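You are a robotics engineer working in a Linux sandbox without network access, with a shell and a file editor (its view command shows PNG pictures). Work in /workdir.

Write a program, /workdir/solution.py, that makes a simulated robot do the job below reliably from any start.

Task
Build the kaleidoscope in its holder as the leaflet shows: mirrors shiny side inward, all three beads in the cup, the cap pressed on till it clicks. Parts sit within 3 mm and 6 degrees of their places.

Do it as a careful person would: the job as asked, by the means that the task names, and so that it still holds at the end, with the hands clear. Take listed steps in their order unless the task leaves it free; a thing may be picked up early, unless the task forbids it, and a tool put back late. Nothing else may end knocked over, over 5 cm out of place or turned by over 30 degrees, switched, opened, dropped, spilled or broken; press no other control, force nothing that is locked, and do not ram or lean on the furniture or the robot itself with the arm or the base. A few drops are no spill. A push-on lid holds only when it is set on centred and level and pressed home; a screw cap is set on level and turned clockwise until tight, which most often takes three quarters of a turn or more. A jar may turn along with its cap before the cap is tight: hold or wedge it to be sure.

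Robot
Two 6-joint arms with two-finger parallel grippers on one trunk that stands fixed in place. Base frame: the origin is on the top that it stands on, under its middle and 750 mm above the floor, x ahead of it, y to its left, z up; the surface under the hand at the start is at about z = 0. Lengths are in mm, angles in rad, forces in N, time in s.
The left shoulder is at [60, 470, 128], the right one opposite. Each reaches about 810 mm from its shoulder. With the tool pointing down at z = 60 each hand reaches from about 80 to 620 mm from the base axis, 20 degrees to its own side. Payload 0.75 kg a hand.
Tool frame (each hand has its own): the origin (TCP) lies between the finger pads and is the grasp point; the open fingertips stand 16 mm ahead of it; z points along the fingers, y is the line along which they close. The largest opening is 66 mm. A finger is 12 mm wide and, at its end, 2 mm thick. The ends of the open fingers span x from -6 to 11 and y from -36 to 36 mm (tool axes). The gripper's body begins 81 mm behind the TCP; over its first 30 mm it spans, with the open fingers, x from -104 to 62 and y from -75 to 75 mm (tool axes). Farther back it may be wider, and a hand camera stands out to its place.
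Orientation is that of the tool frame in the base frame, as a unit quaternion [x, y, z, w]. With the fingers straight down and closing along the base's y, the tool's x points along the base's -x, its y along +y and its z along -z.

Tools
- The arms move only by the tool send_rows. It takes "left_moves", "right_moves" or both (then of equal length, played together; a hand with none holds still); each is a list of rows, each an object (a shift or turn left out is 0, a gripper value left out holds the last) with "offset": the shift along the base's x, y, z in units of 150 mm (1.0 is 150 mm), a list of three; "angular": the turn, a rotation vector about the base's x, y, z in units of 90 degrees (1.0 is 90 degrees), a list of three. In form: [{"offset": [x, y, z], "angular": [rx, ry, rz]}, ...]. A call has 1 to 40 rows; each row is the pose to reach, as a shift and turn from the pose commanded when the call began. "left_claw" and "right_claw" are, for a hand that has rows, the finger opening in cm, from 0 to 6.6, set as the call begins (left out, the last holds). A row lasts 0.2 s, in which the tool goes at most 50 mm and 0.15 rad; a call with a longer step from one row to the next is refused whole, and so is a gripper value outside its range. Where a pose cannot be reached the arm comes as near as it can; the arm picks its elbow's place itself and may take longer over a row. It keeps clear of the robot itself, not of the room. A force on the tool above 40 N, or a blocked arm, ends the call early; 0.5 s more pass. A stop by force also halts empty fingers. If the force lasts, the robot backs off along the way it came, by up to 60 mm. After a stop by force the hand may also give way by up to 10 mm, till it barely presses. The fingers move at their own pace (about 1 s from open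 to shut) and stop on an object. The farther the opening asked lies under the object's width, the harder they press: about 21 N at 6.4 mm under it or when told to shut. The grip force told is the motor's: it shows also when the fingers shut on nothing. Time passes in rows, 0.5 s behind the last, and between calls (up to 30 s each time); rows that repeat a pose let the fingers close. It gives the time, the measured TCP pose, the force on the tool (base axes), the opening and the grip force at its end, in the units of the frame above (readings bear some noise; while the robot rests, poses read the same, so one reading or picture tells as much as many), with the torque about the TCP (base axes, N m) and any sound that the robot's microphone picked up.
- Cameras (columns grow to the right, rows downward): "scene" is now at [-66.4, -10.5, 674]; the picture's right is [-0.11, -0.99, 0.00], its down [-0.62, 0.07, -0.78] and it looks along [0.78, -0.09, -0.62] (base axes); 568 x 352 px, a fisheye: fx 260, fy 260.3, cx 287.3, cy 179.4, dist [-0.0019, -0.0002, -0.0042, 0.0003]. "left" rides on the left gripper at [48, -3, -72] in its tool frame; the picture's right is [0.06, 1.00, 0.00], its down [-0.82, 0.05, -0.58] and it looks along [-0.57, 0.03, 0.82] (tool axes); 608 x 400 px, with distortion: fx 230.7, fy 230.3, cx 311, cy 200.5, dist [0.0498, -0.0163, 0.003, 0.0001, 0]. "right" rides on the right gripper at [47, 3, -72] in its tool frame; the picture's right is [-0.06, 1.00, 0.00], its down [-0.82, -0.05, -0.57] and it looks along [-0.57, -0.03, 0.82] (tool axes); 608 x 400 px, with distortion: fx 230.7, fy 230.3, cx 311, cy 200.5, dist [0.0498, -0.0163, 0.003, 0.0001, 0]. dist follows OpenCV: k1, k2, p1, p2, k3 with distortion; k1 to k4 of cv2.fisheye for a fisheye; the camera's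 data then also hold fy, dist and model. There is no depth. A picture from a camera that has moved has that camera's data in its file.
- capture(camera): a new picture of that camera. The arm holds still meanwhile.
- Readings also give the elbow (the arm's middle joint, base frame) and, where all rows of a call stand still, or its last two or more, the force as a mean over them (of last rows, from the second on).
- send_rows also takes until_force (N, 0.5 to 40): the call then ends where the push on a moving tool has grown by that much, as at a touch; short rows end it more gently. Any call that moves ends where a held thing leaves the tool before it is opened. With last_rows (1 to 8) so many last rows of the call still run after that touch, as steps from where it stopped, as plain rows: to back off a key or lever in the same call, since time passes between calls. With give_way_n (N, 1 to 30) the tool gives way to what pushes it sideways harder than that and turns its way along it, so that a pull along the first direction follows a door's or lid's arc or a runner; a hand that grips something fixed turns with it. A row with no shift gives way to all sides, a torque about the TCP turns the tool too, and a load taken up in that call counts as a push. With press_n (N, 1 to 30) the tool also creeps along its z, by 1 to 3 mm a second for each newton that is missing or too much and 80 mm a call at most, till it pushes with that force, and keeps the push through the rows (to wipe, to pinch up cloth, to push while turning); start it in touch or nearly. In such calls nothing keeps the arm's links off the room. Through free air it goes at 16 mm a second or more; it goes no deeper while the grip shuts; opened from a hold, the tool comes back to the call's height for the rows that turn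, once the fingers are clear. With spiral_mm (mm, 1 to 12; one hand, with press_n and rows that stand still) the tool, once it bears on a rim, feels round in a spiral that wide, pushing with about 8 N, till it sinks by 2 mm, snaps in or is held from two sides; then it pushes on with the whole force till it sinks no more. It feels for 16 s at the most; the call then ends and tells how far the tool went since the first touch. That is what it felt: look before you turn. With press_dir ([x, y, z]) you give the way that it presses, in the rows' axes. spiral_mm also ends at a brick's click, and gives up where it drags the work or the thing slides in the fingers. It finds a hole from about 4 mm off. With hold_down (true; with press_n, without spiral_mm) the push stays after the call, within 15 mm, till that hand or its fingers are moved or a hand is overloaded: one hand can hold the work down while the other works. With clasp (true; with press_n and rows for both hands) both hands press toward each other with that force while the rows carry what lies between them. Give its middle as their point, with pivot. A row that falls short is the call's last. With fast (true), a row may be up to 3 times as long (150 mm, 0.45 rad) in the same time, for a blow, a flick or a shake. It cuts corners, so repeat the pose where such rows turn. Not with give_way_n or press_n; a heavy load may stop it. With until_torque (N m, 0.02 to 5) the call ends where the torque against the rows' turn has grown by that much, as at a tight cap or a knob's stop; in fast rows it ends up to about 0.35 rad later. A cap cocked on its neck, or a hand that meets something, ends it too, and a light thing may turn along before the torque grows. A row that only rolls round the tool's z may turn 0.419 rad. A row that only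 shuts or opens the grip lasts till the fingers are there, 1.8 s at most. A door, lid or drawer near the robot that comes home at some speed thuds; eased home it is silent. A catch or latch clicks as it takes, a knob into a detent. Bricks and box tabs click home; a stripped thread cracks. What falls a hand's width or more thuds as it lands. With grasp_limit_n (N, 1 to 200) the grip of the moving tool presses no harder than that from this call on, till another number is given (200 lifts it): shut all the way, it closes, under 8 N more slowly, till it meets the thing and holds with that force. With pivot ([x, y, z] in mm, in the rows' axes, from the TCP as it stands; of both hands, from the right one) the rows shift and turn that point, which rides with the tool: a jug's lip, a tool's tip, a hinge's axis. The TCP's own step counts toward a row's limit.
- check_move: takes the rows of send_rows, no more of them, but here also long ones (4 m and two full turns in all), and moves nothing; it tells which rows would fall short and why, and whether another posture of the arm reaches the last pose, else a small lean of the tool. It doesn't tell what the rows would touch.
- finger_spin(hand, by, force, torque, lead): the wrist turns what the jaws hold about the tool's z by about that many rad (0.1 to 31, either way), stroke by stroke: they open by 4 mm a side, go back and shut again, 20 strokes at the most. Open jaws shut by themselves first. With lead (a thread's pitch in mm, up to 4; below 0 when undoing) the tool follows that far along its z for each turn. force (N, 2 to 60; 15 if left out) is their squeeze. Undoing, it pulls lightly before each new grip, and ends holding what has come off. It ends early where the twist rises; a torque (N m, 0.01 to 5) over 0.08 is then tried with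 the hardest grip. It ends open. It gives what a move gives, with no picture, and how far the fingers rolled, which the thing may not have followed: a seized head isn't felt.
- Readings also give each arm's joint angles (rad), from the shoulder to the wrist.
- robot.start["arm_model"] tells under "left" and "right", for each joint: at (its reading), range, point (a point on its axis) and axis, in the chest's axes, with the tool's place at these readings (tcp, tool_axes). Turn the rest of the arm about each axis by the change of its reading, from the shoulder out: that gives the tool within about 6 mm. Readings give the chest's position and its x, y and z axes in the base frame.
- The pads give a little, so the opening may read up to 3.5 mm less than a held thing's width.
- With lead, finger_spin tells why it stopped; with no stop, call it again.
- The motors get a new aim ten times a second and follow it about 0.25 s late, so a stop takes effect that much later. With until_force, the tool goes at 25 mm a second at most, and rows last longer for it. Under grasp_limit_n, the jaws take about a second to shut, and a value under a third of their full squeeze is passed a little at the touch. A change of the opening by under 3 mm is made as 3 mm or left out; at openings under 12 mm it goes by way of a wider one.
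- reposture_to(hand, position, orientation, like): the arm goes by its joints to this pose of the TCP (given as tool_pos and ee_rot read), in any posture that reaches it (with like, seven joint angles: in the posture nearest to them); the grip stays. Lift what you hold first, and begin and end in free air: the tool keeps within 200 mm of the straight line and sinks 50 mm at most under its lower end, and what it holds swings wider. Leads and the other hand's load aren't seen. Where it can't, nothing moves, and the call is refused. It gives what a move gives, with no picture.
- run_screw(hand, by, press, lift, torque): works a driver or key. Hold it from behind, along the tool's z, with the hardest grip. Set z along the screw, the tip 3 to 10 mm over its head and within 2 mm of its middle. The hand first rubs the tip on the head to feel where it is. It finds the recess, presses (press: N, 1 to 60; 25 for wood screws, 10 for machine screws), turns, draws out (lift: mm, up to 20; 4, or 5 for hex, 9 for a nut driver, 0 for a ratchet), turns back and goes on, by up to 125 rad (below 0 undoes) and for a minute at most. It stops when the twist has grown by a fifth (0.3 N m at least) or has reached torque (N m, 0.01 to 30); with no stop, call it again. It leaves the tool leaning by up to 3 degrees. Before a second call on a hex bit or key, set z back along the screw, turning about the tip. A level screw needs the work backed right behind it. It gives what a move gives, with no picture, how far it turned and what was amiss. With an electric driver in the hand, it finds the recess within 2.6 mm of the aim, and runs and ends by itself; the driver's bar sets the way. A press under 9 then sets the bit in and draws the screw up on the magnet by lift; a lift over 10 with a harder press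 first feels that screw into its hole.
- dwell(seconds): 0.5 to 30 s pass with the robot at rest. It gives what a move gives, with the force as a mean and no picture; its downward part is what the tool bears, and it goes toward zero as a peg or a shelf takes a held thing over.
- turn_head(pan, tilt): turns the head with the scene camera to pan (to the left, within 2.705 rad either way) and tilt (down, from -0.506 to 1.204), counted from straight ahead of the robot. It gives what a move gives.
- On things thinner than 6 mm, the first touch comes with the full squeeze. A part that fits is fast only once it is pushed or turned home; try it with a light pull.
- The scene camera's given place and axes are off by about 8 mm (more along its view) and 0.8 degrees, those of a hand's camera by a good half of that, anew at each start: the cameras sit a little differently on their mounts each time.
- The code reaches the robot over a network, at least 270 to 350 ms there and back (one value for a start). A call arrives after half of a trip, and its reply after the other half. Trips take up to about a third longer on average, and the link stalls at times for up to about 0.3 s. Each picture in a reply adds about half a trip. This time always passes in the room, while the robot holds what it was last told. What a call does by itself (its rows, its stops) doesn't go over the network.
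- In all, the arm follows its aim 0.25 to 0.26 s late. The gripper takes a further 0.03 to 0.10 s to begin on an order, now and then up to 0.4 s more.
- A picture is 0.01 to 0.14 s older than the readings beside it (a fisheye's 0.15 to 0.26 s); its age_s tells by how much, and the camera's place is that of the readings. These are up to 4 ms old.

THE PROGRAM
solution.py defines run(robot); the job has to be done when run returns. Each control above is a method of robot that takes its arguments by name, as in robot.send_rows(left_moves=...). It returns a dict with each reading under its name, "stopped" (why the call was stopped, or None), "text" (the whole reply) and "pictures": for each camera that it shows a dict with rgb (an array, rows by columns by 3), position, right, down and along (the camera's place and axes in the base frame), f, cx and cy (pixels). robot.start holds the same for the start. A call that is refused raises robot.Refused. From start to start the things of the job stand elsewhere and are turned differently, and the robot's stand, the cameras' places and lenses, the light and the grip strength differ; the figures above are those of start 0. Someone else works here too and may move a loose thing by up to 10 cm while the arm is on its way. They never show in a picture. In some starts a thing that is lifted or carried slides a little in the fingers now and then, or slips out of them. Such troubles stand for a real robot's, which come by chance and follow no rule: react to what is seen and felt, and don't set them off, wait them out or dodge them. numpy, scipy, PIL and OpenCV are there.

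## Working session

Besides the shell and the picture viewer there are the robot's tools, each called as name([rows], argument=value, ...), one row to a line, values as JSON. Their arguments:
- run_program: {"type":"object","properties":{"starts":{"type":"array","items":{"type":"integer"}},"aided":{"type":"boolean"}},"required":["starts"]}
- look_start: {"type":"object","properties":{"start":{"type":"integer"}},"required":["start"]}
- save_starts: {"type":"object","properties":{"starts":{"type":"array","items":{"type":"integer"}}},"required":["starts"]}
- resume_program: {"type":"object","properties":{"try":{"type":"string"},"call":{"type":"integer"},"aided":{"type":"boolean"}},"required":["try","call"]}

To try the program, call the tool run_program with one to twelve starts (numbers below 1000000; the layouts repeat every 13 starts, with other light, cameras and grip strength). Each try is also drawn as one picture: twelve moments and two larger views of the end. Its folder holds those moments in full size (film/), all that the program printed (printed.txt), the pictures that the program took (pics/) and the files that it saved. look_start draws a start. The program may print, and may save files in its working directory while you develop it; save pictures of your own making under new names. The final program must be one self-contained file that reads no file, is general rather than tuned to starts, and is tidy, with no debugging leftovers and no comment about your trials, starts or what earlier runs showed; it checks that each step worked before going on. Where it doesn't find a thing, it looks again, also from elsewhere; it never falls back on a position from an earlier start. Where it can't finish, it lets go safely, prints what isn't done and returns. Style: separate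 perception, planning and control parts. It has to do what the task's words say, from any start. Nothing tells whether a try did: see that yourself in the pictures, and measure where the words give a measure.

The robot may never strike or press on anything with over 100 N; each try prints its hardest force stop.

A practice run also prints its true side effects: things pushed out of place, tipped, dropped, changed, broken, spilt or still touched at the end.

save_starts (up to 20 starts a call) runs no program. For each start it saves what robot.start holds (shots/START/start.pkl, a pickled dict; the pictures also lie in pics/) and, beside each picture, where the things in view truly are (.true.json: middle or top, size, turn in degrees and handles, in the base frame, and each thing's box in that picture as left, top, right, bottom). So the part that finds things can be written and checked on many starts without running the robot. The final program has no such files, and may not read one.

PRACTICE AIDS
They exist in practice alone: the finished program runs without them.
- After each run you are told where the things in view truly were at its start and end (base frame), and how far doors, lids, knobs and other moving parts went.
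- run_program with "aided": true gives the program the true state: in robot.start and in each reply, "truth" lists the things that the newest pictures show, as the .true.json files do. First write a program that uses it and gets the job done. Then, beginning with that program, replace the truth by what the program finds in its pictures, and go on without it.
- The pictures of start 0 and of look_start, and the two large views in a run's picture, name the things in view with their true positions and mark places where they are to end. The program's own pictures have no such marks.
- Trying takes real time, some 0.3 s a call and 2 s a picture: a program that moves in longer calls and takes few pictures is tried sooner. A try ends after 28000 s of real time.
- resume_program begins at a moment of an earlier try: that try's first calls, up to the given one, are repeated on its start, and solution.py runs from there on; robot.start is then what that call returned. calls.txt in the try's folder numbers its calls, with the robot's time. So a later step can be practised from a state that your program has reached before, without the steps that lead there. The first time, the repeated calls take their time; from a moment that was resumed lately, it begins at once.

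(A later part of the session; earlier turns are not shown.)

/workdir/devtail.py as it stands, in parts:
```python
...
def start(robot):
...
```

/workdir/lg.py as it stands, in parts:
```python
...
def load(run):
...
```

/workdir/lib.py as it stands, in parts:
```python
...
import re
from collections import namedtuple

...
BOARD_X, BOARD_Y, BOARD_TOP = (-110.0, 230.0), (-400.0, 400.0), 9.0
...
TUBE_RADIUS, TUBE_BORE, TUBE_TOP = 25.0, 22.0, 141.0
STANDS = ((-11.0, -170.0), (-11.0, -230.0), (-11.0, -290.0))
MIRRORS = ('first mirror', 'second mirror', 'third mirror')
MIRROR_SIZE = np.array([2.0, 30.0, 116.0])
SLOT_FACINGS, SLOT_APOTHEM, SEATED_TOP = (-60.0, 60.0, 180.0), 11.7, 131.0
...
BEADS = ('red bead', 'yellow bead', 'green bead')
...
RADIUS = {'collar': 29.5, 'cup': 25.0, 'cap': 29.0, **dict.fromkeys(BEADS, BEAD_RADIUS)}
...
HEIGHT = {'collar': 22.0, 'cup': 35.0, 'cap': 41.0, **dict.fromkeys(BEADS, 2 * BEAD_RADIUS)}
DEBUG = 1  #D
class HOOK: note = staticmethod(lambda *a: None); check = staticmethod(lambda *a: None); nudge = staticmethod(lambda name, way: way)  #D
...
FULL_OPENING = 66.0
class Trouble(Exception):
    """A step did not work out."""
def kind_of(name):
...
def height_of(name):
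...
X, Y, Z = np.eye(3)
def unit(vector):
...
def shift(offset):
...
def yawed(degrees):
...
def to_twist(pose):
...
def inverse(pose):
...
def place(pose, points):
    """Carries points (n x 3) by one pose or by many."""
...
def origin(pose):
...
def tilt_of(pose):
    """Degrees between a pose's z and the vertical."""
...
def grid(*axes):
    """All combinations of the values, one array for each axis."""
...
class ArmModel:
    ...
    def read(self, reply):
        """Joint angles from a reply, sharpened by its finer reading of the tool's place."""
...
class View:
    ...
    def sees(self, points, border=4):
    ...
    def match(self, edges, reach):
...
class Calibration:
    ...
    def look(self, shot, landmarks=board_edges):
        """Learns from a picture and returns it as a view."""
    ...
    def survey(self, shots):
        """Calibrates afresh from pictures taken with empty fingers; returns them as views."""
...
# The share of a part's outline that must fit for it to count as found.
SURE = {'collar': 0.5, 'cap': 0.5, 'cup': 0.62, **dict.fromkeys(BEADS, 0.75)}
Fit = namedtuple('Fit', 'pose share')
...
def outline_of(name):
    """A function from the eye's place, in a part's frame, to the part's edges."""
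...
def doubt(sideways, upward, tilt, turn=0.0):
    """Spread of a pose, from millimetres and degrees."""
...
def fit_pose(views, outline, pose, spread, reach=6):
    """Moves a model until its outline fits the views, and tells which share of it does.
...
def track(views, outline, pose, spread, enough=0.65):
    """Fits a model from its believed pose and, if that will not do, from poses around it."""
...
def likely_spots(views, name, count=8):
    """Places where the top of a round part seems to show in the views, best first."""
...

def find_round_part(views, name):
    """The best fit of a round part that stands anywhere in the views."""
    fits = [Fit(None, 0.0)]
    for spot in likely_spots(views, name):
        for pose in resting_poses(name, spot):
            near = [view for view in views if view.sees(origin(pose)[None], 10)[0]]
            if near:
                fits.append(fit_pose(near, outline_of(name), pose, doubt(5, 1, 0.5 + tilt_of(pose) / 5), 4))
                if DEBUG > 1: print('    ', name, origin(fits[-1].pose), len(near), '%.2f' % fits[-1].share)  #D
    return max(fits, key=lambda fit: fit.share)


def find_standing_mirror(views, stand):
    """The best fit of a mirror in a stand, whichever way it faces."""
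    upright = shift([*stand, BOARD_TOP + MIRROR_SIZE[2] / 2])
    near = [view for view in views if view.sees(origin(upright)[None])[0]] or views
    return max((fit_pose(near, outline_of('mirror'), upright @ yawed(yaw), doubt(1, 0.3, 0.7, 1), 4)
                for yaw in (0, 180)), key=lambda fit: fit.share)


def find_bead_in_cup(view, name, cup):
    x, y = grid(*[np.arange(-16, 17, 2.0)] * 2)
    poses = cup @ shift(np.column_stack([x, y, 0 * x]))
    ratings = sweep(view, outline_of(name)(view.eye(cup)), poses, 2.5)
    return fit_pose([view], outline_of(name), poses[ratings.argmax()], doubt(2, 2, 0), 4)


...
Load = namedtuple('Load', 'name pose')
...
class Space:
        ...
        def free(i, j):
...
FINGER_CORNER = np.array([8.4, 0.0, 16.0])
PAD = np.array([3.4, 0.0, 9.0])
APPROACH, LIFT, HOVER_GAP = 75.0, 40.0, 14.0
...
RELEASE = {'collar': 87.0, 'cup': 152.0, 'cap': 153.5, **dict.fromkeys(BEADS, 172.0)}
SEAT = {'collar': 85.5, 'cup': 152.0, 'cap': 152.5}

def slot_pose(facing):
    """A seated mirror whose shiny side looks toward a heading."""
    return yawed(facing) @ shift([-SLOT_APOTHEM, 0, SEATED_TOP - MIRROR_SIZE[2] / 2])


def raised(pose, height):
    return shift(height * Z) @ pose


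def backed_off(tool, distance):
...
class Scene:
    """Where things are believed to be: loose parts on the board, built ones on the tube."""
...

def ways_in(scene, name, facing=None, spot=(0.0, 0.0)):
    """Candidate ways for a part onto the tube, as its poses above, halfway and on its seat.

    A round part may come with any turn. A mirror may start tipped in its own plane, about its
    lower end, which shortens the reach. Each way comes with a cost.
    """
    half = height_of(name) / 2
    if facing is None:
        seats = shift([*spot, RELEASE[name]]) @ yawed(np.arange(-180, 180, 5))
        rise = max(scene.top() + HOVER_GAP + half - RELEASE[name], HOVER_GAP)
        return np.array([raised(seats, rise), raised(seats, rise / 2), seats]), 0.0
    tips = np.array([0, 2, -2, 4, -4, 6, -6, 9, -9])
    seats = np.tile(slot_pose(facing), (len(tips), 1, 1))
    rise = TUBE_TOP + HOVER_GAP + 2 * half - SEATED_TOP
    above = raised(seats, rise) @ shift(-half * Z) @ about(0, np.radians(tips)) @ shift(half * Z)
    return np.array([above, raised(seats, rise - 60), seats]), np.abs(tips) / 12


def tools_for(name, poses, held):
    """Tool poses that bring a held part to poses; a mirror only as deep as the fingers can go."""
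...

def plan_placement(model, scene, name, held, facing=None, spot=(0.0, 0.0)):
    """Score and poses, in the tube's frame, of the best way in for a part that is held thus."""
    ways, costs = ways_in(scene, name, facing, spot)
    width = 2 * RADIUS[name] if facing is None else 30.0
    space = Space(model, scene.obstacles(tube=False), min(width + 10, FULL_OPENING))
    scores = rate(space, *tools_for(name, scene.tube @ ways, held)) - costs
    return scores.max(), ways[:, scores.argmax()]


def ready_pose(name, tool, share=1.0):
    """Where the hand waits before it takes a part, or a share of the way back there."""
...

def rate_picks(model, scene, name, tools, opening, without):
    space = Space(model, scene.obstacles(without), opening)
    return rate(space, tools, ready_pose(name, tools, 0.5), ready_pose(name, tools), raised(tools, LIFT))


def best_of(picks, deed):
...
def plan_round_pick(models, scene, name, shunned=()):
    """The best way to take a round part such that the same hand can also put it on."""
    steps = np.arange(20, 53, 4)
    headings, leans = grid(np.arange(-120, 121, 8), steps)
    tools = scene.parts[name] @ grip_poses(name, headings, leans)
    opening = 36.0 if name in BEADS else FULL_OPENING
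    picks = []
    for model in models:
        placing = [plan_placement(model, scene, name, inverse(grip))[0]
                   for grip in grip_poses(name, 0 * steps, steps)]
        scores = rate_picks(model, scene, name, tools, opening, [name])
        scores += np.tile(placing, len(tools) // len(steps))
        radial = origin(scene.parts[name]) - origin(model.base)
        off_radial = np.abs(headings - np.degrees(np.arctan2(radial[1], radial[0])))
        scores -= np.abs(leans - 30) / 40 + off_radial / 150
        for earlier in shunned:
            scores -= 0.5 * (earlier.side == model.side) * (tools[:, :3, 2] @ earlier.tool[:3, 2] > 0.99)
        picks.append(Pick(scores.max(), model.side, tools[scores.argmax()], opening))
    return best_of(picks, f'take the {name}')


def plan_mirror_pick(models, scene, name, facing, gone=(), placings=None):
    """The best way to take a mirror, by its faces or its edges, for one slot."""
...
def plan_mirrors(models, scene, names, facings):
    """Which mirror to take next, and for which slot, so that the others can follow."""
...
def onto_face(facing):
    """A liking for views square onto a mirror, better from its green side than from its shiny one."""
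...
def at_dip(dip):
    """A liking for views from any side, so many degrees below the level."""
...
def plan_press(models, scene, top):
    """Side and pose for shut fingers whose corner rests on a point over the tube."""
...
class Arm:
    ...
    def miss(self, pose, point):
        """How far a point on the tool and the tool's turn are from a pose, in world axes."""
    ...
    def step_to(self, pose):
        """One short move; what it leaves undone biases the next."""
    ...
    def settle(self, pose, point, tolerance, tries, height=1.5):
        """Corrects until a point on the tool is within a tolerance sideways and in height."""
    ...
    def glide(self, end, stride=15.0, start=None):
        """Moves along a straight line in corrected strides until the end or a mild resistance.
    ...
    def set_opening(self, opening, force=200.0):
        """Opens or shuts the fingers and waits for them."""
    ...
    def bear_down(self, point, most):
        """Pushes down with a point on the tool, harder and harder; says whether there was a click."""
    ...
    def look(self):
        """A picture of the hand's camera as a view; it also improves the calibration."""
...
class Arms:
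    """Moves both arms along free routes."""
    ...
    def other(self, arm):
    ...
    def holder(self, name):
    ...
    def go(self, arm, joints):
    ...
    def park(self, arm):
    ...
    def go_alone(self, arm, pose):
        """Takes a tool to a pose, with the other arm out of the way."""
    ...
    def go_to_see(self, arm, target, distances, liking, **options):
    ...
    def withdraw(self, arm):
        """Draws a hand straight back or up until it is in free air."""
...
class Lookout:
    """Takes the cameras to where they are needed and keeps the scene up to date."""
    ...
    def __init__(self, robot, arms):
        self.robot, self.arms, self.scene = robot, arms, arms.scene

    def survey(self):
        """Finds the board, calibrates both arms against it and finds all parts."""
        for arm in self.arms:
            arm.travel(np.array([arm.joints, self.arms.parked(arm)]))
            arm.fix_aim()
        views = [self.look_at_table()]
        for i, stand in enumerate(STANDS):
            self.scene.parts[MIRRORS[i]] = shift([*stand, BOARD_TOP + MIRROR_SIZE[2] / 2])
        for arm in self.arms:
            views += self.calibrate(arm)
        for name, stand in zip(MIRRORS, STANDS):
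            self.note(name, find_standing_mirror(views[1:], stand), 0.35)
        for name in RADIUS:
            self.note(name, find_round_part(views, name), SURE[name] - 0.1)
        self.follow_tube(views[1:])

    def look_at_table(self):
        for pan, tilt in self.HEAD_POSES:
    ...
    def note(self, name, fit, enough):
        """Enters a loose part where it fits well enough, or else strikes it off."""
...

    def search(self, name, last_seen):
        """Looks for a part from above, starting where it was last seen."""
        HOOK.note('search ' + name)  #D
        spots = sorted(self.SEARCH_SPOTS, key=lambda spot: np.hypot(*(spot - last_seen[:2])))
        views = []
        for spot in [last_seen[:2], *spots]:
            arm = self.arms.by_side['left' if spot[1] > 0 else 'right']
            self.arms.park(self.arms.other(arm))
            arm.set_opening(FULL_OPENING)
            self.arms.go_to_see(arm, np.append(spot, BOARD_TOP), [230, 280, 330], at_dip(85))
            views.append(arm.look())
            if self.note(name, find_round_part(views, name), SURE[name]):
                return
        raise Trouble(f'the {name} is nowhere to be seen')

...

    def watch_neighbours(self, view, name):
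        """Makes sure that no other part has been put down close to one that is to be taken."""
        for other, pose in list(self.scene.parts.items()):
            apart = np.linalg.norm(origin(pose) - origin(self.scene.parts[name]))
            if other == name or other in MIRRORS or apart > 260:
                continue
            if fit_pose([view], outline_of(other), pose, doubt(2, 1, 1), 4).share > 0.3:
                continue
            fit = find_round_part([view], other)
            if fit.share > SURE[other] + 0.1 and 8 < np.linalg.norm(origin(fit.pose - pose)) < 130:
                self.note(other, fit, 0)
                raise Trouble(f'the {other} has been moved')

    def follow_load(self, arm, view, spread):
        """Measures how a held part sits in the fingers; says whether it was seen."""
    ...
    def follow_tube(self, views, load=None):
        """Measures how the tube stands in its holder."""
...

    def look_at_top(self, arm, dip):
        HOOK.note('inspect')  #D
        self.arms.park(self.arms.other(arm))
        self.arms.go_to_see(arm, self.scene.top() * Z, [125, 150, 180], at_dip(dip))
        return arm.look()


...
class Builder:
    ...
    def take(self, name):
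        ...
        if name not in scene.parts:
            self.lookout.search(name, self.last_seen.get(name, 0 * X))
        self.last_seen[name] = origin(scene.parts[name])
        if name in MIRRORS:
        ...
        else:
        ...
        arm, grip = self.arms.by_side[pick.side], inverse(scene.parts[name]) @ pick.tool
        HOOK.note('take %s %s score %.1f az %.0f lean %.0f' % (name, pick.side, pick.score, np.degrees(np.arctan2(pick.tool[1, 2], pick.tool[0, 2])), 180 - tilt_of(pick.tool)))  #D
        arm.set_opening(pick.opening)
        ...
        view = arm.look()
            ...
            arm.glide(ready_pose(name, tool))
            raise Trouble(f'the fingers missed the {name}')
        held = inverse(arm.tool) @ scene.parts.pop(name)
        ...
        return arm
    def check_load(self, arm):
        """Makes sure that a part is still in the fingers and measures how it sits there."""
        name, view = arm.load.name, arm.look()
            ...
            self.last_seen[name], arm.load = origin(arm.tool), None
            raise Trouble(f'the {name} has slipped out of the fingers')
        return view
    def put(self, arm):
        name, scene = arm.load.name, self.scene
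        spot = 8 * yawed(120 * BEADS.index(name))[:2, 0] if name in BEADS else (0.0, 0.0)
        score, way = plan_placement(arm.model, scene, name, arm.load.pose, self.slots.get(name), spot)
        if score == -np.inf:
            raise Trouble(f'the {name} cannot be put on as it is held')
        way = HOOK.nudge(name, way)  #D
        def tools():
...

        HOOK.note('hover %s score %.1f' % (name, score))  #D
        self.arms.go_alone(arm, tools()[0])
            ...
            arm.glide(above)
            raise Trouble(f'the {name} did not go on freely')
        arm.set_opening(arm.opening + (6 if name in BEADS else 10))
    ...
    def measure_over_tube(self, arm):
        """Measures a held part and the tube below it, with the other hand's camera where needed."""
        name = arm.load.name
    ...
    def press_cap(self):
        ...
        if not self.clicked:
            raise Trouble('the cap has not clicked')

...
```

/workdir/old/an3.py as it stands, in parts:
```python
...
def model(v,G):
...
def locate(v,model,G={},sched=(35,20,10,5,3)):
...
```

```bash
cd /workdir; cat > src/j_build.py <<'E'
# ======================================================================================
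# The job
# ======================================================================================


class Builder:
    """Puts the parts on in the leaflet's order, checks each one and tries again after trouble."""

    STEPS = ('survey', *MIRRORS, 'collar', 'cup', *BEADS, 'cap', 'click')
    ATTEMPTS = 10

    def __init__(self, robot):
        self.scene = Scene()
        self.arms = Arms(robot, self.scene)
        self.lookout = Lookout(robot, self.arms)
        self.undone, self.slots, self.taken_from, self.failed_picks = list(self.STEPS), {}, {}, []

    def build(self):
        failures, troubled = Counter(), False
        while self.undone and max(failures.values(), default=0) < self.ATTEMPTS:
            step = self.undone[0]
            try:
                if troubled:
                    self.recover()
                troubled = False
                self.undone.remove(self.carry_out(step))
            except Trouble as trouble:
                print(f'Trouble: {trouble}.')
                failures[step] += 1
                troubled = True

    def carry_out(self, step):
        """Does a step, or that of the mirrors which suits best; returns the one it did."""
        if step == 'survey':
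            self.lookout.survey()
        elif step == 'click':
            self.press_cap()
        else:
            step = self.next_mirror() if step in MIRRORS else step
            HOOK.note('mount ' + step)  #D
            if step not in self.scene.built:
                self.put(self.arms.holder(step) or self.take(step))
            self.check(step)
        return step

    def next_mirror(self):
        """The mirror that is under way, or else the best to go on with; it is given its slot."""
        names = [name for name in MIRRORS if name in self.undone]
        begun = [name for name in names if name in self.scene.built or self.arms.holder(name)]
        if begun:
            return begun[0]
        taken = [self.slots[name] for name in MIRRORS if name not in names]
        for name in names:
            self.lookout.locate(name)
        name, facing = plan_mirrors(self.arms.models, self.scene, names,
                                    [facing for facing in SLOT_FACINGS if facing not in taken])
        self.slots[name] = facing
        return name

    def recover(self):
        """Finds out what the hands still hold and takes them into free air."""
        for arm in self.arms:
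            if arm.load:
                arm.set_opening(0)
                if not grips(arm.opening, arm.load.name):
                    self.lose(arm)
            if self.scene.leaflet is not None:
                self.arms.withdraw(arm)

    def lose(self, arm):
        """Notes that a part has left the fingers; over the tube it may have fallen into place."""
        name, spot = arm.load.name, origin(arm.tool @ arm.load.pose)
        arm.load, self.lookout.last_seen[name] = None, spot
        if np.hypot(*spot[:2]) < TUBE_RADIUS:
            self.scene.built[name] = seat_of(name, self.slots.get(name))

    def take(self, name):
        """Takes a part with the hand that suits best, and returns that arm."""
        scene, models = self.scene, self.arms.models
        self.lookout.locate(name)
        if name in MIRRORS:
            pick = best_of([plan_mirror_pick(models, scene, name, self.slots[name])], f'take the {name}')
        else:
            pick = plan_round_pick(models, scene, name, self.failed_picks)
        arm, grip = self.arms.by_side[pick.side], inverse(scene.parts[name]) @ pick.tool
        HOOK.note('take %s %s score %.1f az %.0f lean %.0f' % (name, pick.side, pick.score, np.degrees(np.arctan2(pick.tool[1, 2], pick.tool[0, 2])), 180 - tilt_of(pick.tool)))  #D
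        arm.set_opening(pick.opening)
        self.arms.go_alone(arm, ready_pose(name, pick.tool))
        view = arm.look()
        self.lookout.confirm(view, name)
        self.lookout.watch_neighbours(view, name)
        halfway = ready_pose(name, scene.parts[name] @ grip, 0.45)
        arm.glide(halfway)
        arm.settle(halfway, PAD, 1.0, 3)
        self.lookout.confirm(arm.look(), name)
        tool = scene.parts[name] @ grip
        if arm.glide(tool, 8) < 5:
            arm.settle(tool, PAD, 1.0, 3, 1.0)
            arm.set_opening(0)
        if DEBUG: print('    width', arm.opening)  #D
        if not grips(arm.opening, name):
            self.failed_picks.append(pick)
            arm.set_opening(pick.opening)
            arm.glide(ready_pose(name, tool))
            raise Trouble(f'the fingers missed the {name}')
        pose = self.taken_from[name] = scene.parts.pop(name)
        held = inverse(arm.tool) @ pose
        held[1, 3] = 0.0
        arm.load = Load(name, held)
        arm.glide(raised(arm.tool, lift_for(scene, name, pose)))
        self.check_load(arm)
        return arm

    def check_load(self, arm):
        """Makes sure that a part is still in the fingers and measures how it sits there."""
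        name, view = arm.load.name, arm.look()
        seen = self.lookout.follow_load(arm, view, doubt(1.5, 1.5, 0.7 if name in MIRRORS else 2.0))
        if not grips(arm.opening, name) or not seen and arm.opening < 5:
            self.lose(arm)
            raise Trouble(f'the {name} has slipped out of the fingers')
        return view

    def put(self, arm):
        """Lowers a held part onto its seat and lets it go."""
        name, scene = arm.load.name, self.scene
        score, way = plan_placement(arm.model, scene, name, arm.load.pose, self.slots.get(name))
        if score == -np.inf:
            self.put_back(arm)
            raise Trouble(f'the {name} cannot be put on as it is held')
        way = HOOK.nudge(name, way)  #D
        HOOK.note('hover %s score %.1f' % (name, score))  #D
        above = tools_for(name, scene.tube @ way, arm.load.pose)[0]
        self.arms.go_alone(arm, above)
        arm.settle(above, foot_of(arm.load), 2.0, 2, 3.0)
        self.measure_over_tube(arm)
        above, halfway, seated = tools_for(name, scene.tube @ way, arm.load.pose)
        arm.settle(above, foot_of(arm.load), 2.0 if name in BEADS else 0.8, 8, 3.0)
        HOOK.note('down ' + name)  #D
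        short = arm.glide(seated, 10, halfway) if arm.glide(halfway, 6, above) < 4 else np.inf
        if DEBUG: print('    down', round(short, 1), np.round(arm.miss(seated, foot_of(arm.load)) * [1, 1, 1, 57, 57, 57], 1), arm.force)  #D
        if short > (15 if name in MIRRORS else 4):
            arm.glide(above)
            raise Trouble(f'the {name} did not go on freely')
        scene.built[name] = way[2]
        self.let_go(arm)

    def let_go(self, arm):
        name, arm.load = arm.load.name, None
        arm.set_opening(arm.opening + (6 if name in BEADS else 10))
        arm.glide(backed_off(arm.tool, 70 if name == 'collar' else 50), 20)

    def put_back(self, arm):
        """Sets a held part down where it was taken from."""
        name, held = arm.load
        pose = self.taken_from[name]
        tool = pose @ inverse(held)
        self.arms.go_alone(arm, raised(tool, lift_for(self.scene, name, pose)))
        arm.glide(raised(tool, 20))
        arm.settle(raised(tool, 20), foot_of(arm.load), 0.8, 8, 3.0)
        arm.glide(tool, 6)
        self.scene.parts[name] = pose
        self.let_go(arm)

    def measure_over_tube(self, arm):
        """Measures a held part and the tube below it, with the other hand's camera where needed."""
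        name = arm.load.name
        view = self.check_load(arm)
        self.lookout.follow_tube([view], Load(name, arm.tool @ arm.load.pose))
        if name in MIRRORS or name in ('cup', 'cap'):
            HOOK.note('watch ' + name)  #D
            watcher = self.arms.other(arm)
            watcher.set_opening(FULL_OPENING)
            liking = onto_face(self.slots[name]) if name in MIRRORS else at_dip(27)
            self.arms.go_to_see(watcher, 172 * Z, [160, 200], liking)
            view = watcher.look()
            self.lookout.follow_load(arm, view, doubt(1.0, 1.5, 0.7))
            self.lookout.follow_tube([view], Load(name, arm.tool @ arm.load.pose))

    def check(self, name):
        """Makes sure that a part sits where it belongs; one that does not has to be taken anew."""
        if name in BEADS:
            return self.check_beads(name)
        scene, seat = self.scene, seat_of(name, self.slots.get(name))
        for view in self.lookout.views_of_top(68 if name in MIRRORS else 40):
            fit = self.lookout.find_on_tube(view, name, seat)
            off = to_twist(inverse(scene.tube @ seat) @ fit.pose)
            if (fit.share > 0.4 and np.linalg.norm(off[:3]) < 3
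                    and np.linalg.norm(off[3:]) < np.radians(6)):
                return None
        del scene.built[name]
        if fit.share > 0.4 and name not in MIRRORS:
            scene.parts[name] = fit.pose
            raise Trouble(f'the {name} sits askew')
        raise Trouble(f'the {name} is not in its place')

    def check_beads(self, newest):
        """Makes sure that all beads that were put into the cup are there."""
        scene = self.scene
        missing = [name for name in BEADS if name in scene.built]
        for view in self.lookout.views_of_top(82):
            missing = [name for name in missing
                       if find_bead_in_cup(view, name, scene.tube @ scene.built['cup']).share < 0.4]
            if not missing:
                return
        for name in missing:
            del scene.built[name]
            self.lookout.last_seen[name] = 0 * X
        self.undone = [step for step in self.STEPS if step in (*self.undone, *missing, newest)]
        raise Trouble(f'the {missing[0]} is not in the cup')

    def press_cap(self):
        """Presses on the middle of the cap with the shut fingers until it clicks."""
        HOOK.note('press')  #D
        scene = self.scene
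        top = place(scene.tube @ scene.built['cap'], HEIGHT['cap'] / 2 * Z[None])[0]
        pick = plan_press(self.arms.models, scene, top)
        arm = self.arms.by_side[pick.side]
        self.arms.withdraw(arm)
        arm.set_opening(0)
        self.arms.go_alone(arm, raised(pick.tool, 25))
        for height in (15, 4):
            arm.glide(raised(pick.tool, height))
            arm.settle(raised(pick.tool, height), FINGER_CORNER, 1.0, 3)
        arm.step_to(raised(pick.tool, -1))
        clicked = arm.bear_down(FINGER_CORNER, 28)
        arm.glide(raised(pick.tool, 25))
        if not clicked:
            self.undone.insert(0, 'cap')
            raise Trouble('the cap has not clicked')
        if DEBUG: self.lookout.find_on_tube(next(self.lookout.views_of_top(40)), 'cap', seat_of('cap'))  #D

    def finish(self):
        """Sets down what is still held and takes the hands away."""
        for arm in self.arms:
            try:
                self.recover()
                if arm.load:
                    self.put_back(arm)
                if self.scene.leaflet is not None:
                    self.arms.park(arm)
            except Trouble as trouble:
                print(f'Trouble: {trouble}.')


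def run(robot):
    builder = Builder(robot)
    builder.build()
    builder.finish()
    if builder.undone:
        print(f'Not done: {", ".join(builder.undone)}.')
    else:
        print('The kaleidoscope is built and its cap has clicked.')
E
python3 - <<'E'
def sub(f,a,b):
    s=open(f).read(); assert s.count(a)==1,(f,a,s.count(a)); open(f,'w').write(s.replace(a,b))
def between(f,a,b,new):
    s=open(f).read(); i=s.index(a); j=s.index(b,i) if b else len(s); open(f,'w').write(s[:i]+new+s[j:])
sub('src/a_head.py','from collections import namedtuple','from collections import Counter, namedtuple')
g='src/g_plans.py'
between(g,"def slot_pose(facing):","def raised(",'''def seat_of(name, facing=None):
    """A part's place on the tube; a mirror's shiny side looks toward a heading."""
    if kind_of(name) == 'mirror':
        return yawed(facing) @ shift([-SLOT_APOTHEM, 0, SEATED_TOP - MIRROR_SIZE[2] / 2])
    return shift(SEAT.get(name, SEAT['cup']) * Z)


def grips(opening, name):
    """Whether shut fingers are as far apart as this part would hold them."""
    widths = MIRROR_SIZE[:2] if name in MIRRORS else [2 * RADIUS[name]]
    return any(max(width - 5, 0.5) < opening < width + 1.5 for width in widths)


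def foot_of(load):
    """The middle of a held part's underside, in the tool's frame."""
    return place(load.pose, -height_of(load.name) / 2 * Z[None])[0]


''')
sub(g,"def ways_in(scene, name, facing=None, spot=(0.0, 0.0)):","def ways_in(scene, name, facing=None):")
sub(g,"        seats = shift([*spot, RELEASE[name]]) @ yawed(np.arange(-180, 180, 5))","        spot = 8 * yawed(120 * BEADS.index(name))[:2, 0] if name in BEADS else (0.0, 0.0)\n        seats = shift([*spot, RELEASE[name]]) @ yawed(np.arange(-180, 180, 5))")
sub(g,"np.tile(slot_pose(facing)","np.tile(seat_of(name, facing)")
sub(g,"def plan_placement(model, scene, name, held, facing=None, spot=(0.0, 0.0)):","def plan_placement(model, scene, name, held, facing=None):")
sub(g,"ways_in(scene, name, facing, spot)","ways_in(scene, name, facing)")
sub(g,"def rate_picks(",'''def lift_for(scene, name, pose):
    """How far a part has to be lifted to come free."""
    if np.hypot(*origin(pose)[:2]) > TUBE_RADIUS:
        return LIFT
    return scene.top() + HOVER_GAP + height_of(name) / 2 - pose[2, 3]


def rate_picks(''')
sub(g,"grid(np.arange(-120, 121, 8), steps)","grid(np.arange(-176, 181, 8), steps)")
between(g,"        radial = origin(scene.parts[name])","        for earlier in shunned",'''        radial = unit((origin(scene.parts[name]) - origin(model.base))[:2])
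        off_radial = np.degrees(np.arccos(unit(tools[:, :2, 2]) @ radial))
        scores -= np.abs(leans - 30) / 40 + off_radial / 150
''')
e='src/e_things.py'
between(e,"def find_round_part(","        for pose in resting_poses",'''def find_round_part(views, name, plausible=lambda spot: True):
    """The best fit of a round part that stands at a plausible spot in the views."""
    fits = [Fit(None, 0.0)]
    for spot in filter(plausible, likely_spots(views, name)):
''')
i='src/i_lookout.py'
sub(i,"        self.robot, self.arms, self.scene = robot, arms, arms.scene\n","        self.robot, self.arms, self.scene = robot, arms, arms.scene\n        self.last_seen, self.mirages = {}, []\n")
sub(i,"        self.follow_tube(views[1:])\n","        self.follow_tube(views[1:])\n        self.last_seen = {name: origin(pose) for name, pose in self.scene.parts.items()}\n")
between(i,"    def search(self","    def watch_neighbours",'''    def locate(self, name):
        """Looks from above for a part whose place is not known, first where it was last seen."""
        last_seen = self.last_seen.get(name, 0 * X)[:2]
        spots = sorted(self.SEARCH_SPOTS, key=lambda spot: np.hypot(*(spot - last_seen)))
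        for centre in [last_seen, *spots]:
            if name in self.scene.parts:
                return
            HOOK.note('search ' + name)  #D
            arm = self.arms.by_side['left' if centre[1] > 0 else 'right']
            self.arms.park(self.arms.other(arm))
            arm.set_opening(FULL_OPENING)
            self.arms.go_to_see(arm, np.append(centre, BOARD_TOP), [230, 280, 330], at_dip(85))
            if name in MIRRORS:
                fit = find_standing_mirror([arm.look()], STANDS[MIRRORS.index(name)])
            else:
                fit = find_round_part([arm.look()], name, near(centre, 190, self.mirages))
            self.note(name, fit, SURE[name])
        if name not in self.scene.parts:
            self.mirages.clear()
            raise Trouble(f'the {name} is nowhere to be seen')

    def confirm(self, view, name):
        """Makes sure from close by that a part is still there, and sharpens its pose."""
        pose = self.scene.parts[name]
        if name in MIRRORS:
            spread = doubt(1.0, 0.5, 0.5, 0.5)
        else:
            spread = doubt(3.0, 0.4 if name in BEADS else 1.0, 0.3 + tilt_of(pose) / 8)
        fit = fit_pose([view], outline_of(name), pose, spread, 12)
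        HOOK.check('confirm', name, fit)  #D
        if fit.share >= 0.45:
            self.scene.parts[name], self.last_seen[name] = fit.pose, origin(fit.pose)
        elif name not in MIRRORS:
            if not self.note(name, find_round_part([view], name, near(origin(pose), 130)), SURE[name]):
                self.mirages.append(origin(pose))
            raise Trouble(f'the {name} is no longer where it was')

''')
between(i,"            fit = find_round_part([view], other)","                self.note(other",'''            fit = find_round_part([view], other, near(origin(pose), 130, [origin(pose)]))
            if fit.share > SURE[other] + 0.1:
''')
between(i,"    def look_at_top(",None,'''    def views_of_top(self, dip):
        """Views of what has been built: from the nearer hand, then from the other one."""
        for arm in sorted(self.arms, key=lambda arm: np.hypot(*origin(arm.tool)[:2])):
            HOOK.note('inspect')  #D
            self.arms.withdraw(arm)
            self.arms.park(self.arms.other(arm))
            self.arms.go_to_see(arm, self.scene.top() * Z, [125, 150, 180], at_dip(dip))
            yield arm.look()

    def find_on_tube(self, view, name, seat):
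        """Fits a part near its seat, and the tube with it."""
        scene = self.scene
        if name in MIRRORS:
            self.follow_tube([view])
            spread = np.array([0.5, 0.3, 1.5, 0.001, 0.001, 0.04])
            fit = track([view], seated_mirror_outline, scene.tube @ seat, spread)
        else:
            fit = track([view], outline_of(name), scene.tube @ seat, doubt(1.5, 1.5, 2), 0.55)
            scene.built[name] = inverse(scene.tube) @ fit.pose
            self.follow_tube([view])
        HOOK.check('seat', name, fit, scene.tube @ seat)  #D
        scene.built[name] = inverse(scene.tube) @ fit.pose
        return fit
''')
sub(e,"def find_round_part(",'''def near(centre, reach, shunned=()):
    """A test for spots that lie within reach of a centre, but not at one of the shunned places."""
    return lambda spot: (np.hypot(*(spot - centre[:2])) < reach
                         and all(np.hypot(*(spot - other[:2])) > 8 for other in shunned))


def find_round_part(''')
sub(e,"            near = [view for view in views if view.sees(origin(pose)[None], 10)[0]]\n            if near:\n                fits.append(fit_pose(near,","            seeing = [view for view in views if view.sees(origin(pose)[None], 10)[0]]\n            if seeing:\n                fits.append(fit_pose(seeing,")
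sub(e,"len(near), '%.2f'","len(seeing), '%.2f'")
sub(e,"    near = [view for view in views if view.sees(origin(upright)[None])[0]] or views\n    return max((fit_pose(near,","    seeing = [view for view in views if view.sees(origin(upright)[None])[0]] or views\n    return max((fit_pose(seeing,")
sub(e,"SURE = {'collar': 0.5, 'cap': 0.5, 'cup': 0.62, **dict.fromkeys(BEADS, 0.75)}","SURE = {'collar': 0.5, 'cap': 0.5, 'cup': 0.62, **dict.fromkeys(BEADS, 0.75), **dict.fromkeys(MIRRORS, 0.45)}")
sub(i,"find_standing_mirror(views[1:], stand), 0.35)","find_standing_mirror(views[1:], stand), SURE[name] - 0.1)")
sub(e,"    return fit_pose([view], outline_of(name), poses[ratings.argmax()], doubt(2, 2, 0), 4)","    fit = fit_pose([view], outline_of(name), poses[ratings.argmax()], doubt(2, 2, 0), 4)\n    HOOK.check('seat', name, fit)  #D\n    return fit")
E
cat > dev4.py <<'E'
def run(robot):
    import traceback
    out=sys.stdout; sys.stdout=open('dev.txt','w',buffering=1)
    tap,b=start(robot)
    try:
        b.build(); b.finish(); print('GIVING UP' if b.undone else 'BUILT',tap.clock,b.undone)
    except Exception: print('CRASH',traceback.format_exc())
    sys.stdout.close(); sys.stdout=out
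    L=[l.strip()[:110] for l in open('dev.txt') if re.match('Trouble|STOP|BUILT|GIVING|CRASH|Looking',l)]
    print('\n'.join(L[-12:]))
E
python3 build.py final; python3 -c "import solution"; python3 -m pyflakes solution.py 2>&1 | head; python3 build.py dev4.py; grep -n "slot_pose\|look_at_top\|\.search\|lag=" lib.py
```

```text
python3.13: No module named pyflakes
```

```bash
cd /workdir && ls && wc -l src/*.py && cat src/j_build.py
```

```text
__pycache__
build.py
caps.py
crop.py
dbg.py
dev1.py
dev2.py
dev3.py
dev4.py
dev5.py
devtail.py
fr.py
fr2.py
fr3.py
held.py
lg.py
lib.py
mont.py
old
pics
rp.py
runs
shots
show.py
solution.py
src
start0
steps.py
t1.py
t10.py
t11.py
t12.py
t13.py
t14.py
t2.py
t3.py
t4.py
t5.py
t6.py
t7.py
t8.py
t9.py
tab.py
tr.py
v
vw.py
zs.py
   51 src/a_head.py
  223 src/b_geometry.py
  257 src/c_views.py
  169 src/d_calibration.py
  267 src/e_things.py
  160 src/f_space.py
  262 src/g_plans.py
  231 src/h_control.py
  167 src/i_lookout.py
  252 src/j_build.py
 2039 total
# ======================================================================================
# The job
# ======================================================================================


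class Builder:
    """Puts the parts on in the leaflet's order, checks each one and tries again after trouble."""

    STEPS = ('survey', *MIRRORS, 'collar', 'cup', *BEADS, 'cap', 'click')
    ATTEMPTS = 10

    def __init__(self, robot):
        self.scene = Scene()
        self.arms = Arms(robot, self.scene)
        self.lookout = Lookout(robot, self.arms)
        self.undone, self.slots, self.taken_from, self.failed_picks = list(self.STEPS), {}, {}, []

    def build(self):
        failures, troubled = Counter(), False
        while self.undone and max(failures.values(), default=0) < self.ATTEMPTS:
            step = self.undone[0]
            try:
                if troubled:
                    self.recover()
                troubled = False
                self.undone.remove(self.carry_out(step))
            except Trouble as trouble:
                print(f'Trouble: {trouble}.')
                failures[step] += 1
                troubled = True

    def carry_out(self, step):
        """Does a step, or that of the mirrors which suits best; returns the one it did."""
        if step == 'survey':
            self.lookout.survey()
        elif step == 'click':
            self.press_cap()
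        else:
            step = self.next_mirror() if step in MIRRORS else step
            HOOK.note('mount ' + step)  #D
            if step not in self.scene.built:
                self.put(self.arms.holder(step) or self.take(step))
            self.check(step)
        return step

    def next_mirror(self):
        """The mirror that is under way, or else the best to go on with; it is given its slot."""
        names = [name for name in MIRRORS if name in self.undone]
        begun = [name for name in names if name in self.scene.built or self.arms.holder(name)]
        if begun:
            return begun[0]
        taken = [self.slots[name] for name in MIRRORS if name not in names]
        for name in names:
            self.lookout.locate(name)
        name, facing = plan_mirrors(self.arms.models, self.scene, names,
                                    [facing for facing in SLOT_FACINGS if facing not in taken])
        self.slots[name] = facing
        return name

    def recover(self):
        """Finds out what the hands still hold and takes them into free air."""
        for arm in self.arms:
            if arm.load:
                arm.set_opening(0)
                if not grips(arm.opening, arm.load.name):
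                    self.lose(arm)
            if self.scene.leaflet is not None:
                self.arms.withdraw(arm)

    def lose(self, arm):
        """Notes that a part has left the fingers; over the tube it may have fallen into place."""
        name, spot = arm.load.name, origin(arm.tool @ arm.load.pose)
        arm.load, self.lookout.last_seen[name] = None, spot
        if np.hypot(*spot[:2]) < TUBE_RADIUS:
            self.scene.built[name] = seat_of(name, self.slots.get(name))

    def take(self, name):
        """Takes a part with the hand that suits best, and returns that arm."""
        scene, models = self.scene, self.arms.models
        self.lookout.locate(name)
        if name in MIRRORS:
            pick = best_of([plan_mirror_pick(models, scene, name, self.slots[name])], f'take the {name}')
        else:
            pick = plan_round_pick(models, scene, name, self.failed_picks)
        arm, grip = self.arms.by_side[pick.side], inverse(scene.parts[name]) @ pick.tool
        HOOK.note('take %s %s score %.1f az %.0f lean %.0f' % (name, pick.side, pick.score, np.degrees(np.arctan2(pick.tool[1, 2], pick.tool[0, 2])), 180 - tilt_of(pick.tool)))  #D
        arm.set_opening(pick.opening)
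        self.arms.go_alone(arm, ready_pose(name, pick.tool))
        view = arm.look()
        self.lookout.confirm(view, name)
        self.lookout.watch_neighbours(view, name)
        halfway = ready_pose(name, scene.parts[name] @ grip, 0.45)
        arm.glide(halfway)
        arm.settle(halfway, PAD, 1.0, 3)
        self.lookout.confirm(arm.look(), name)
        tool = scene.parts[name] @ grip
        if arm.glide(tool, 8) < 5:
            arm.settle(tool, PAD, 1.0, 3, 1.0)
            arm.set_opening(0)
        if DEBUG: print('    width', arm.opening)  #D
        if not grips(arm.opening, name):
            self.failed_picks.append(pick)
            arm.set_opening(pick.opening)
            arm.glide(ready_pose(name, tool))
            raise Trouble(f'the fingers missed the {name}')
        pose = self.taken_from[name] = scene.parts.pop(name)
        held = inverse(arm.tool) @ pose
        held[1, 3] = 0.0
        arm.load = Load(name, held)
        arm.glide(raised(arm.tool, lift_for(scene, name, pose)))
        self.check_load(arm)
        return arm

    def check_load(self, arm):
        """Makes sure that a part is still in the fingers and measures how it sits there."""
        name, view = arm.load.name, arm.look()
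        seen = self.lookout.follow_load(arm, view, doubt(1.5, 1.5, 0.7 if name in MIRRORS else 2.0))
        if not grips(arm.opening, name) or not seen and arm.opening < 5:
            self.lose(arm)
            raise Trouble(f'the {name} has slipped out of the fingers')
        return view

    def put(self, arm):
        """Lowers a held part onto its seat and lets it go."""
        name, scene = arm.load.name, self.scene
        score, way = plan_placement(arm.model, scene, name, arm.load.pose, self.slots.get(name))
        if score == -np.inf:
            self.put_back(arm)
            raise Trouble(f'the {name} cannot be put on as it is held')
        way = HOOK.nudge(name, way)  #D
        HOOK.note('hover %s score %.1f' % (name, score))  #D
        above = tools_for(name, scene.tube @ way, arm.load.pose)[0]
        self.arms.go_alone(arm, above)
        arm.settle(above, foot_of(arm.load), 2.0, 2, 3.0)
        self.measure_over_tube(arm)
        above, halfway, seated = tools_for(name, scene.tube @ way, arm.load.pose)
        arm.settle(above, foot_of(arm.load), 2.0 if name in BEADS else 0.8, 8, 3.0)
        HOOK.note('down ' + name)  #D
        short = arm.glide(seated, 10, halfway) if arm.glide(halfway, 6, above) < 4 else np.inf
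        if DEBUG: print('    down', round(short, 1), np.round(arm.miss(seated, foot_of(arm.load)) * [1, 1, 1, 57, 57, 57], 1), arm.force)  #D
        if short > (15 if name in MIRRORS else 4):
            arm.glide(above)
            raise Trouble(f'the {name} did not go on freely')
        scene.built[name] = way[2]
        self.let_go(arm)

    def let_go(self, arm):
        name, arm.load = arm.load.name, None
        arm.set_opening(arm.opening + (6 if name in BEADS else 10))
        arm.glide(backed_off(arm.tool, 70 if name == 'collar' else 50), 20)

    def put_back(self, arm):
        """Sets a held part down where it was taken from."""
        name, held = arm.load
        pose = self.taken_from[name]
        tool = pose @ inverse(held)
        self.arms.go_alone(arm, raised(tool, lift_for(self.scene, name, pose)))
        arm.glide(raised(tool, 20))
        arm.settle(raised(tool, 20), foot_of(arm.load), 0.8, 8, 3.0)
        arm.glide(tool, 6)
        self.scene.parts[name] = pose
        self.let_go(arm)

    def measure_over_tube(self, arm):
        """Measures a held part and the tube below it, with the other hand's camera where needed."""
        name = arm.load.name
        view = self.check_load(arm)
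        self.lookout.follow_tube([view], Load(name, arm.tool @ arm.load.pose))
        if name in MIRRORS or name in ('cup', 'cap'):
            HOOK.note('watch ' + name)  #D
            watcher = self.arms.other(arm)
            watcher.set_opening(FULL_OPENING)
            liking = onto_face(self.slots[name]) if name in MIRRORS else at_dip(27)
            self.arms.go_to_see(watcher, 172 * Z, [160, 200], liking)
            view = watcher.look()
            self.lookout.follow_load(arm, view, doubt(1.0, 1.5, 0.7))
            self.lookout.follow_tube([view], Load(name, arm.tool @ arm.load.pose))

    def check(self, name):
        """Makes sure that a part sits where it belongs; one that does not has to be taken anew."""
        if name in BEADS:
            return self.check_beads(name)
        scene, seat = self.scene, seat_of(name, self.slots.get(name))
        for view in self.lookout.views_of_top(68 if name in MIRRORS else 40):
            fit = self.lookout.find_on_tube(view, name, seat)
            off = to_twist(inverse(scene.tube @ seat) @ fit.pose)
            if (fit.share > 0.4 and np.linalg.norm(off[:3]) < 3
                    and np.linalg.norm(off[3:]) < np.radians(6)):
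                return None
        del scene.built[name]
        if fit.share > 0.4 and name not in MIRRORS:
            scene.parts[name] = fit.pose
            raise Trouble(f'the {name} sits askew')
        raise Trouble(f'the {name} is not in its place')

    def check_beads(self, newest):
        """Makes sure that all beads that were put into the cup are there."""
        scene = self.scene
        missing = [name for name in BEADS if name in scene.built]
        for view in self.lookout.views_of_top(82):
            missing = [name for name in missing
                       if find_bead_in_cup(view, name, scene.tube @ scene.built['cup']).share < 0.4]
            if not missing:
                return
        for name in missing:
            del scene.built[name]
            self.lookout.last_seen[name] = 0 * X
        self.undone = [step for step in self.STEPS if step in (*self.undone, *missing, newest)]
        raise Trouble(f'the {missing[0]} is not in the cup')

    def press_cap(self):
        """Presses on the middle of the cap with the shut fingers until it clicks."""
        HOOK.note('press')  #D
        scene = self.scene
        top = place(scene.tube @ scene.built['cap'], HEIGHT['cap'] / 2 * Z[None])[0]
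        pick = plan_press(self.arms.models, scene, top)
        arm = self.arms.by_side[pick.side]
        self.arms.withdraw(arm)
        arm.set_opening(0)
        self.arms.go_alone(arm, raised(pick.tool, 25))
        for height in (15, 4):
            arm.glide(raised(pick.tool, height))
            arm.settle(raised(pick.tool, height), FINGER_CORNER, 1.0, 3)
        arm.step_to(raised(pick.tool, -1))
        clicked = arm.bear_down(FINGER_CORNER, 28)
        arm.glide(raised(pick.tool, 25))
        if not clicked:
            self.undone.insert(0, 'cap')
            raise Trouble('the cap has not clicked')
        if DEBUG: self.lookout.find_on_tube(next(self.lookout.views_of_top(40)), 'cap', seat_of('cap'))  #D

    def finish(self):
        """Sets down what is still held and takes the hands away."""
        for arm in self.arms:
            try:
                self.recover()
                if arm.load:
                    self.put_back(arm)
                if self.scene.leaflet is not None:
                    self.arms.park(arm)
            except Trouble as trouble:
                print(f'Trouble: {trouble}.')


def run(robot):
    builder = Builder(robot)
    builder.build()
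    builder.finish()
    if builder.undone:
        print(f'Not done: {", ".join(builder.undone)}.')
    else:
        print('The kaleidoscope is built and its cap has clicked.')
```

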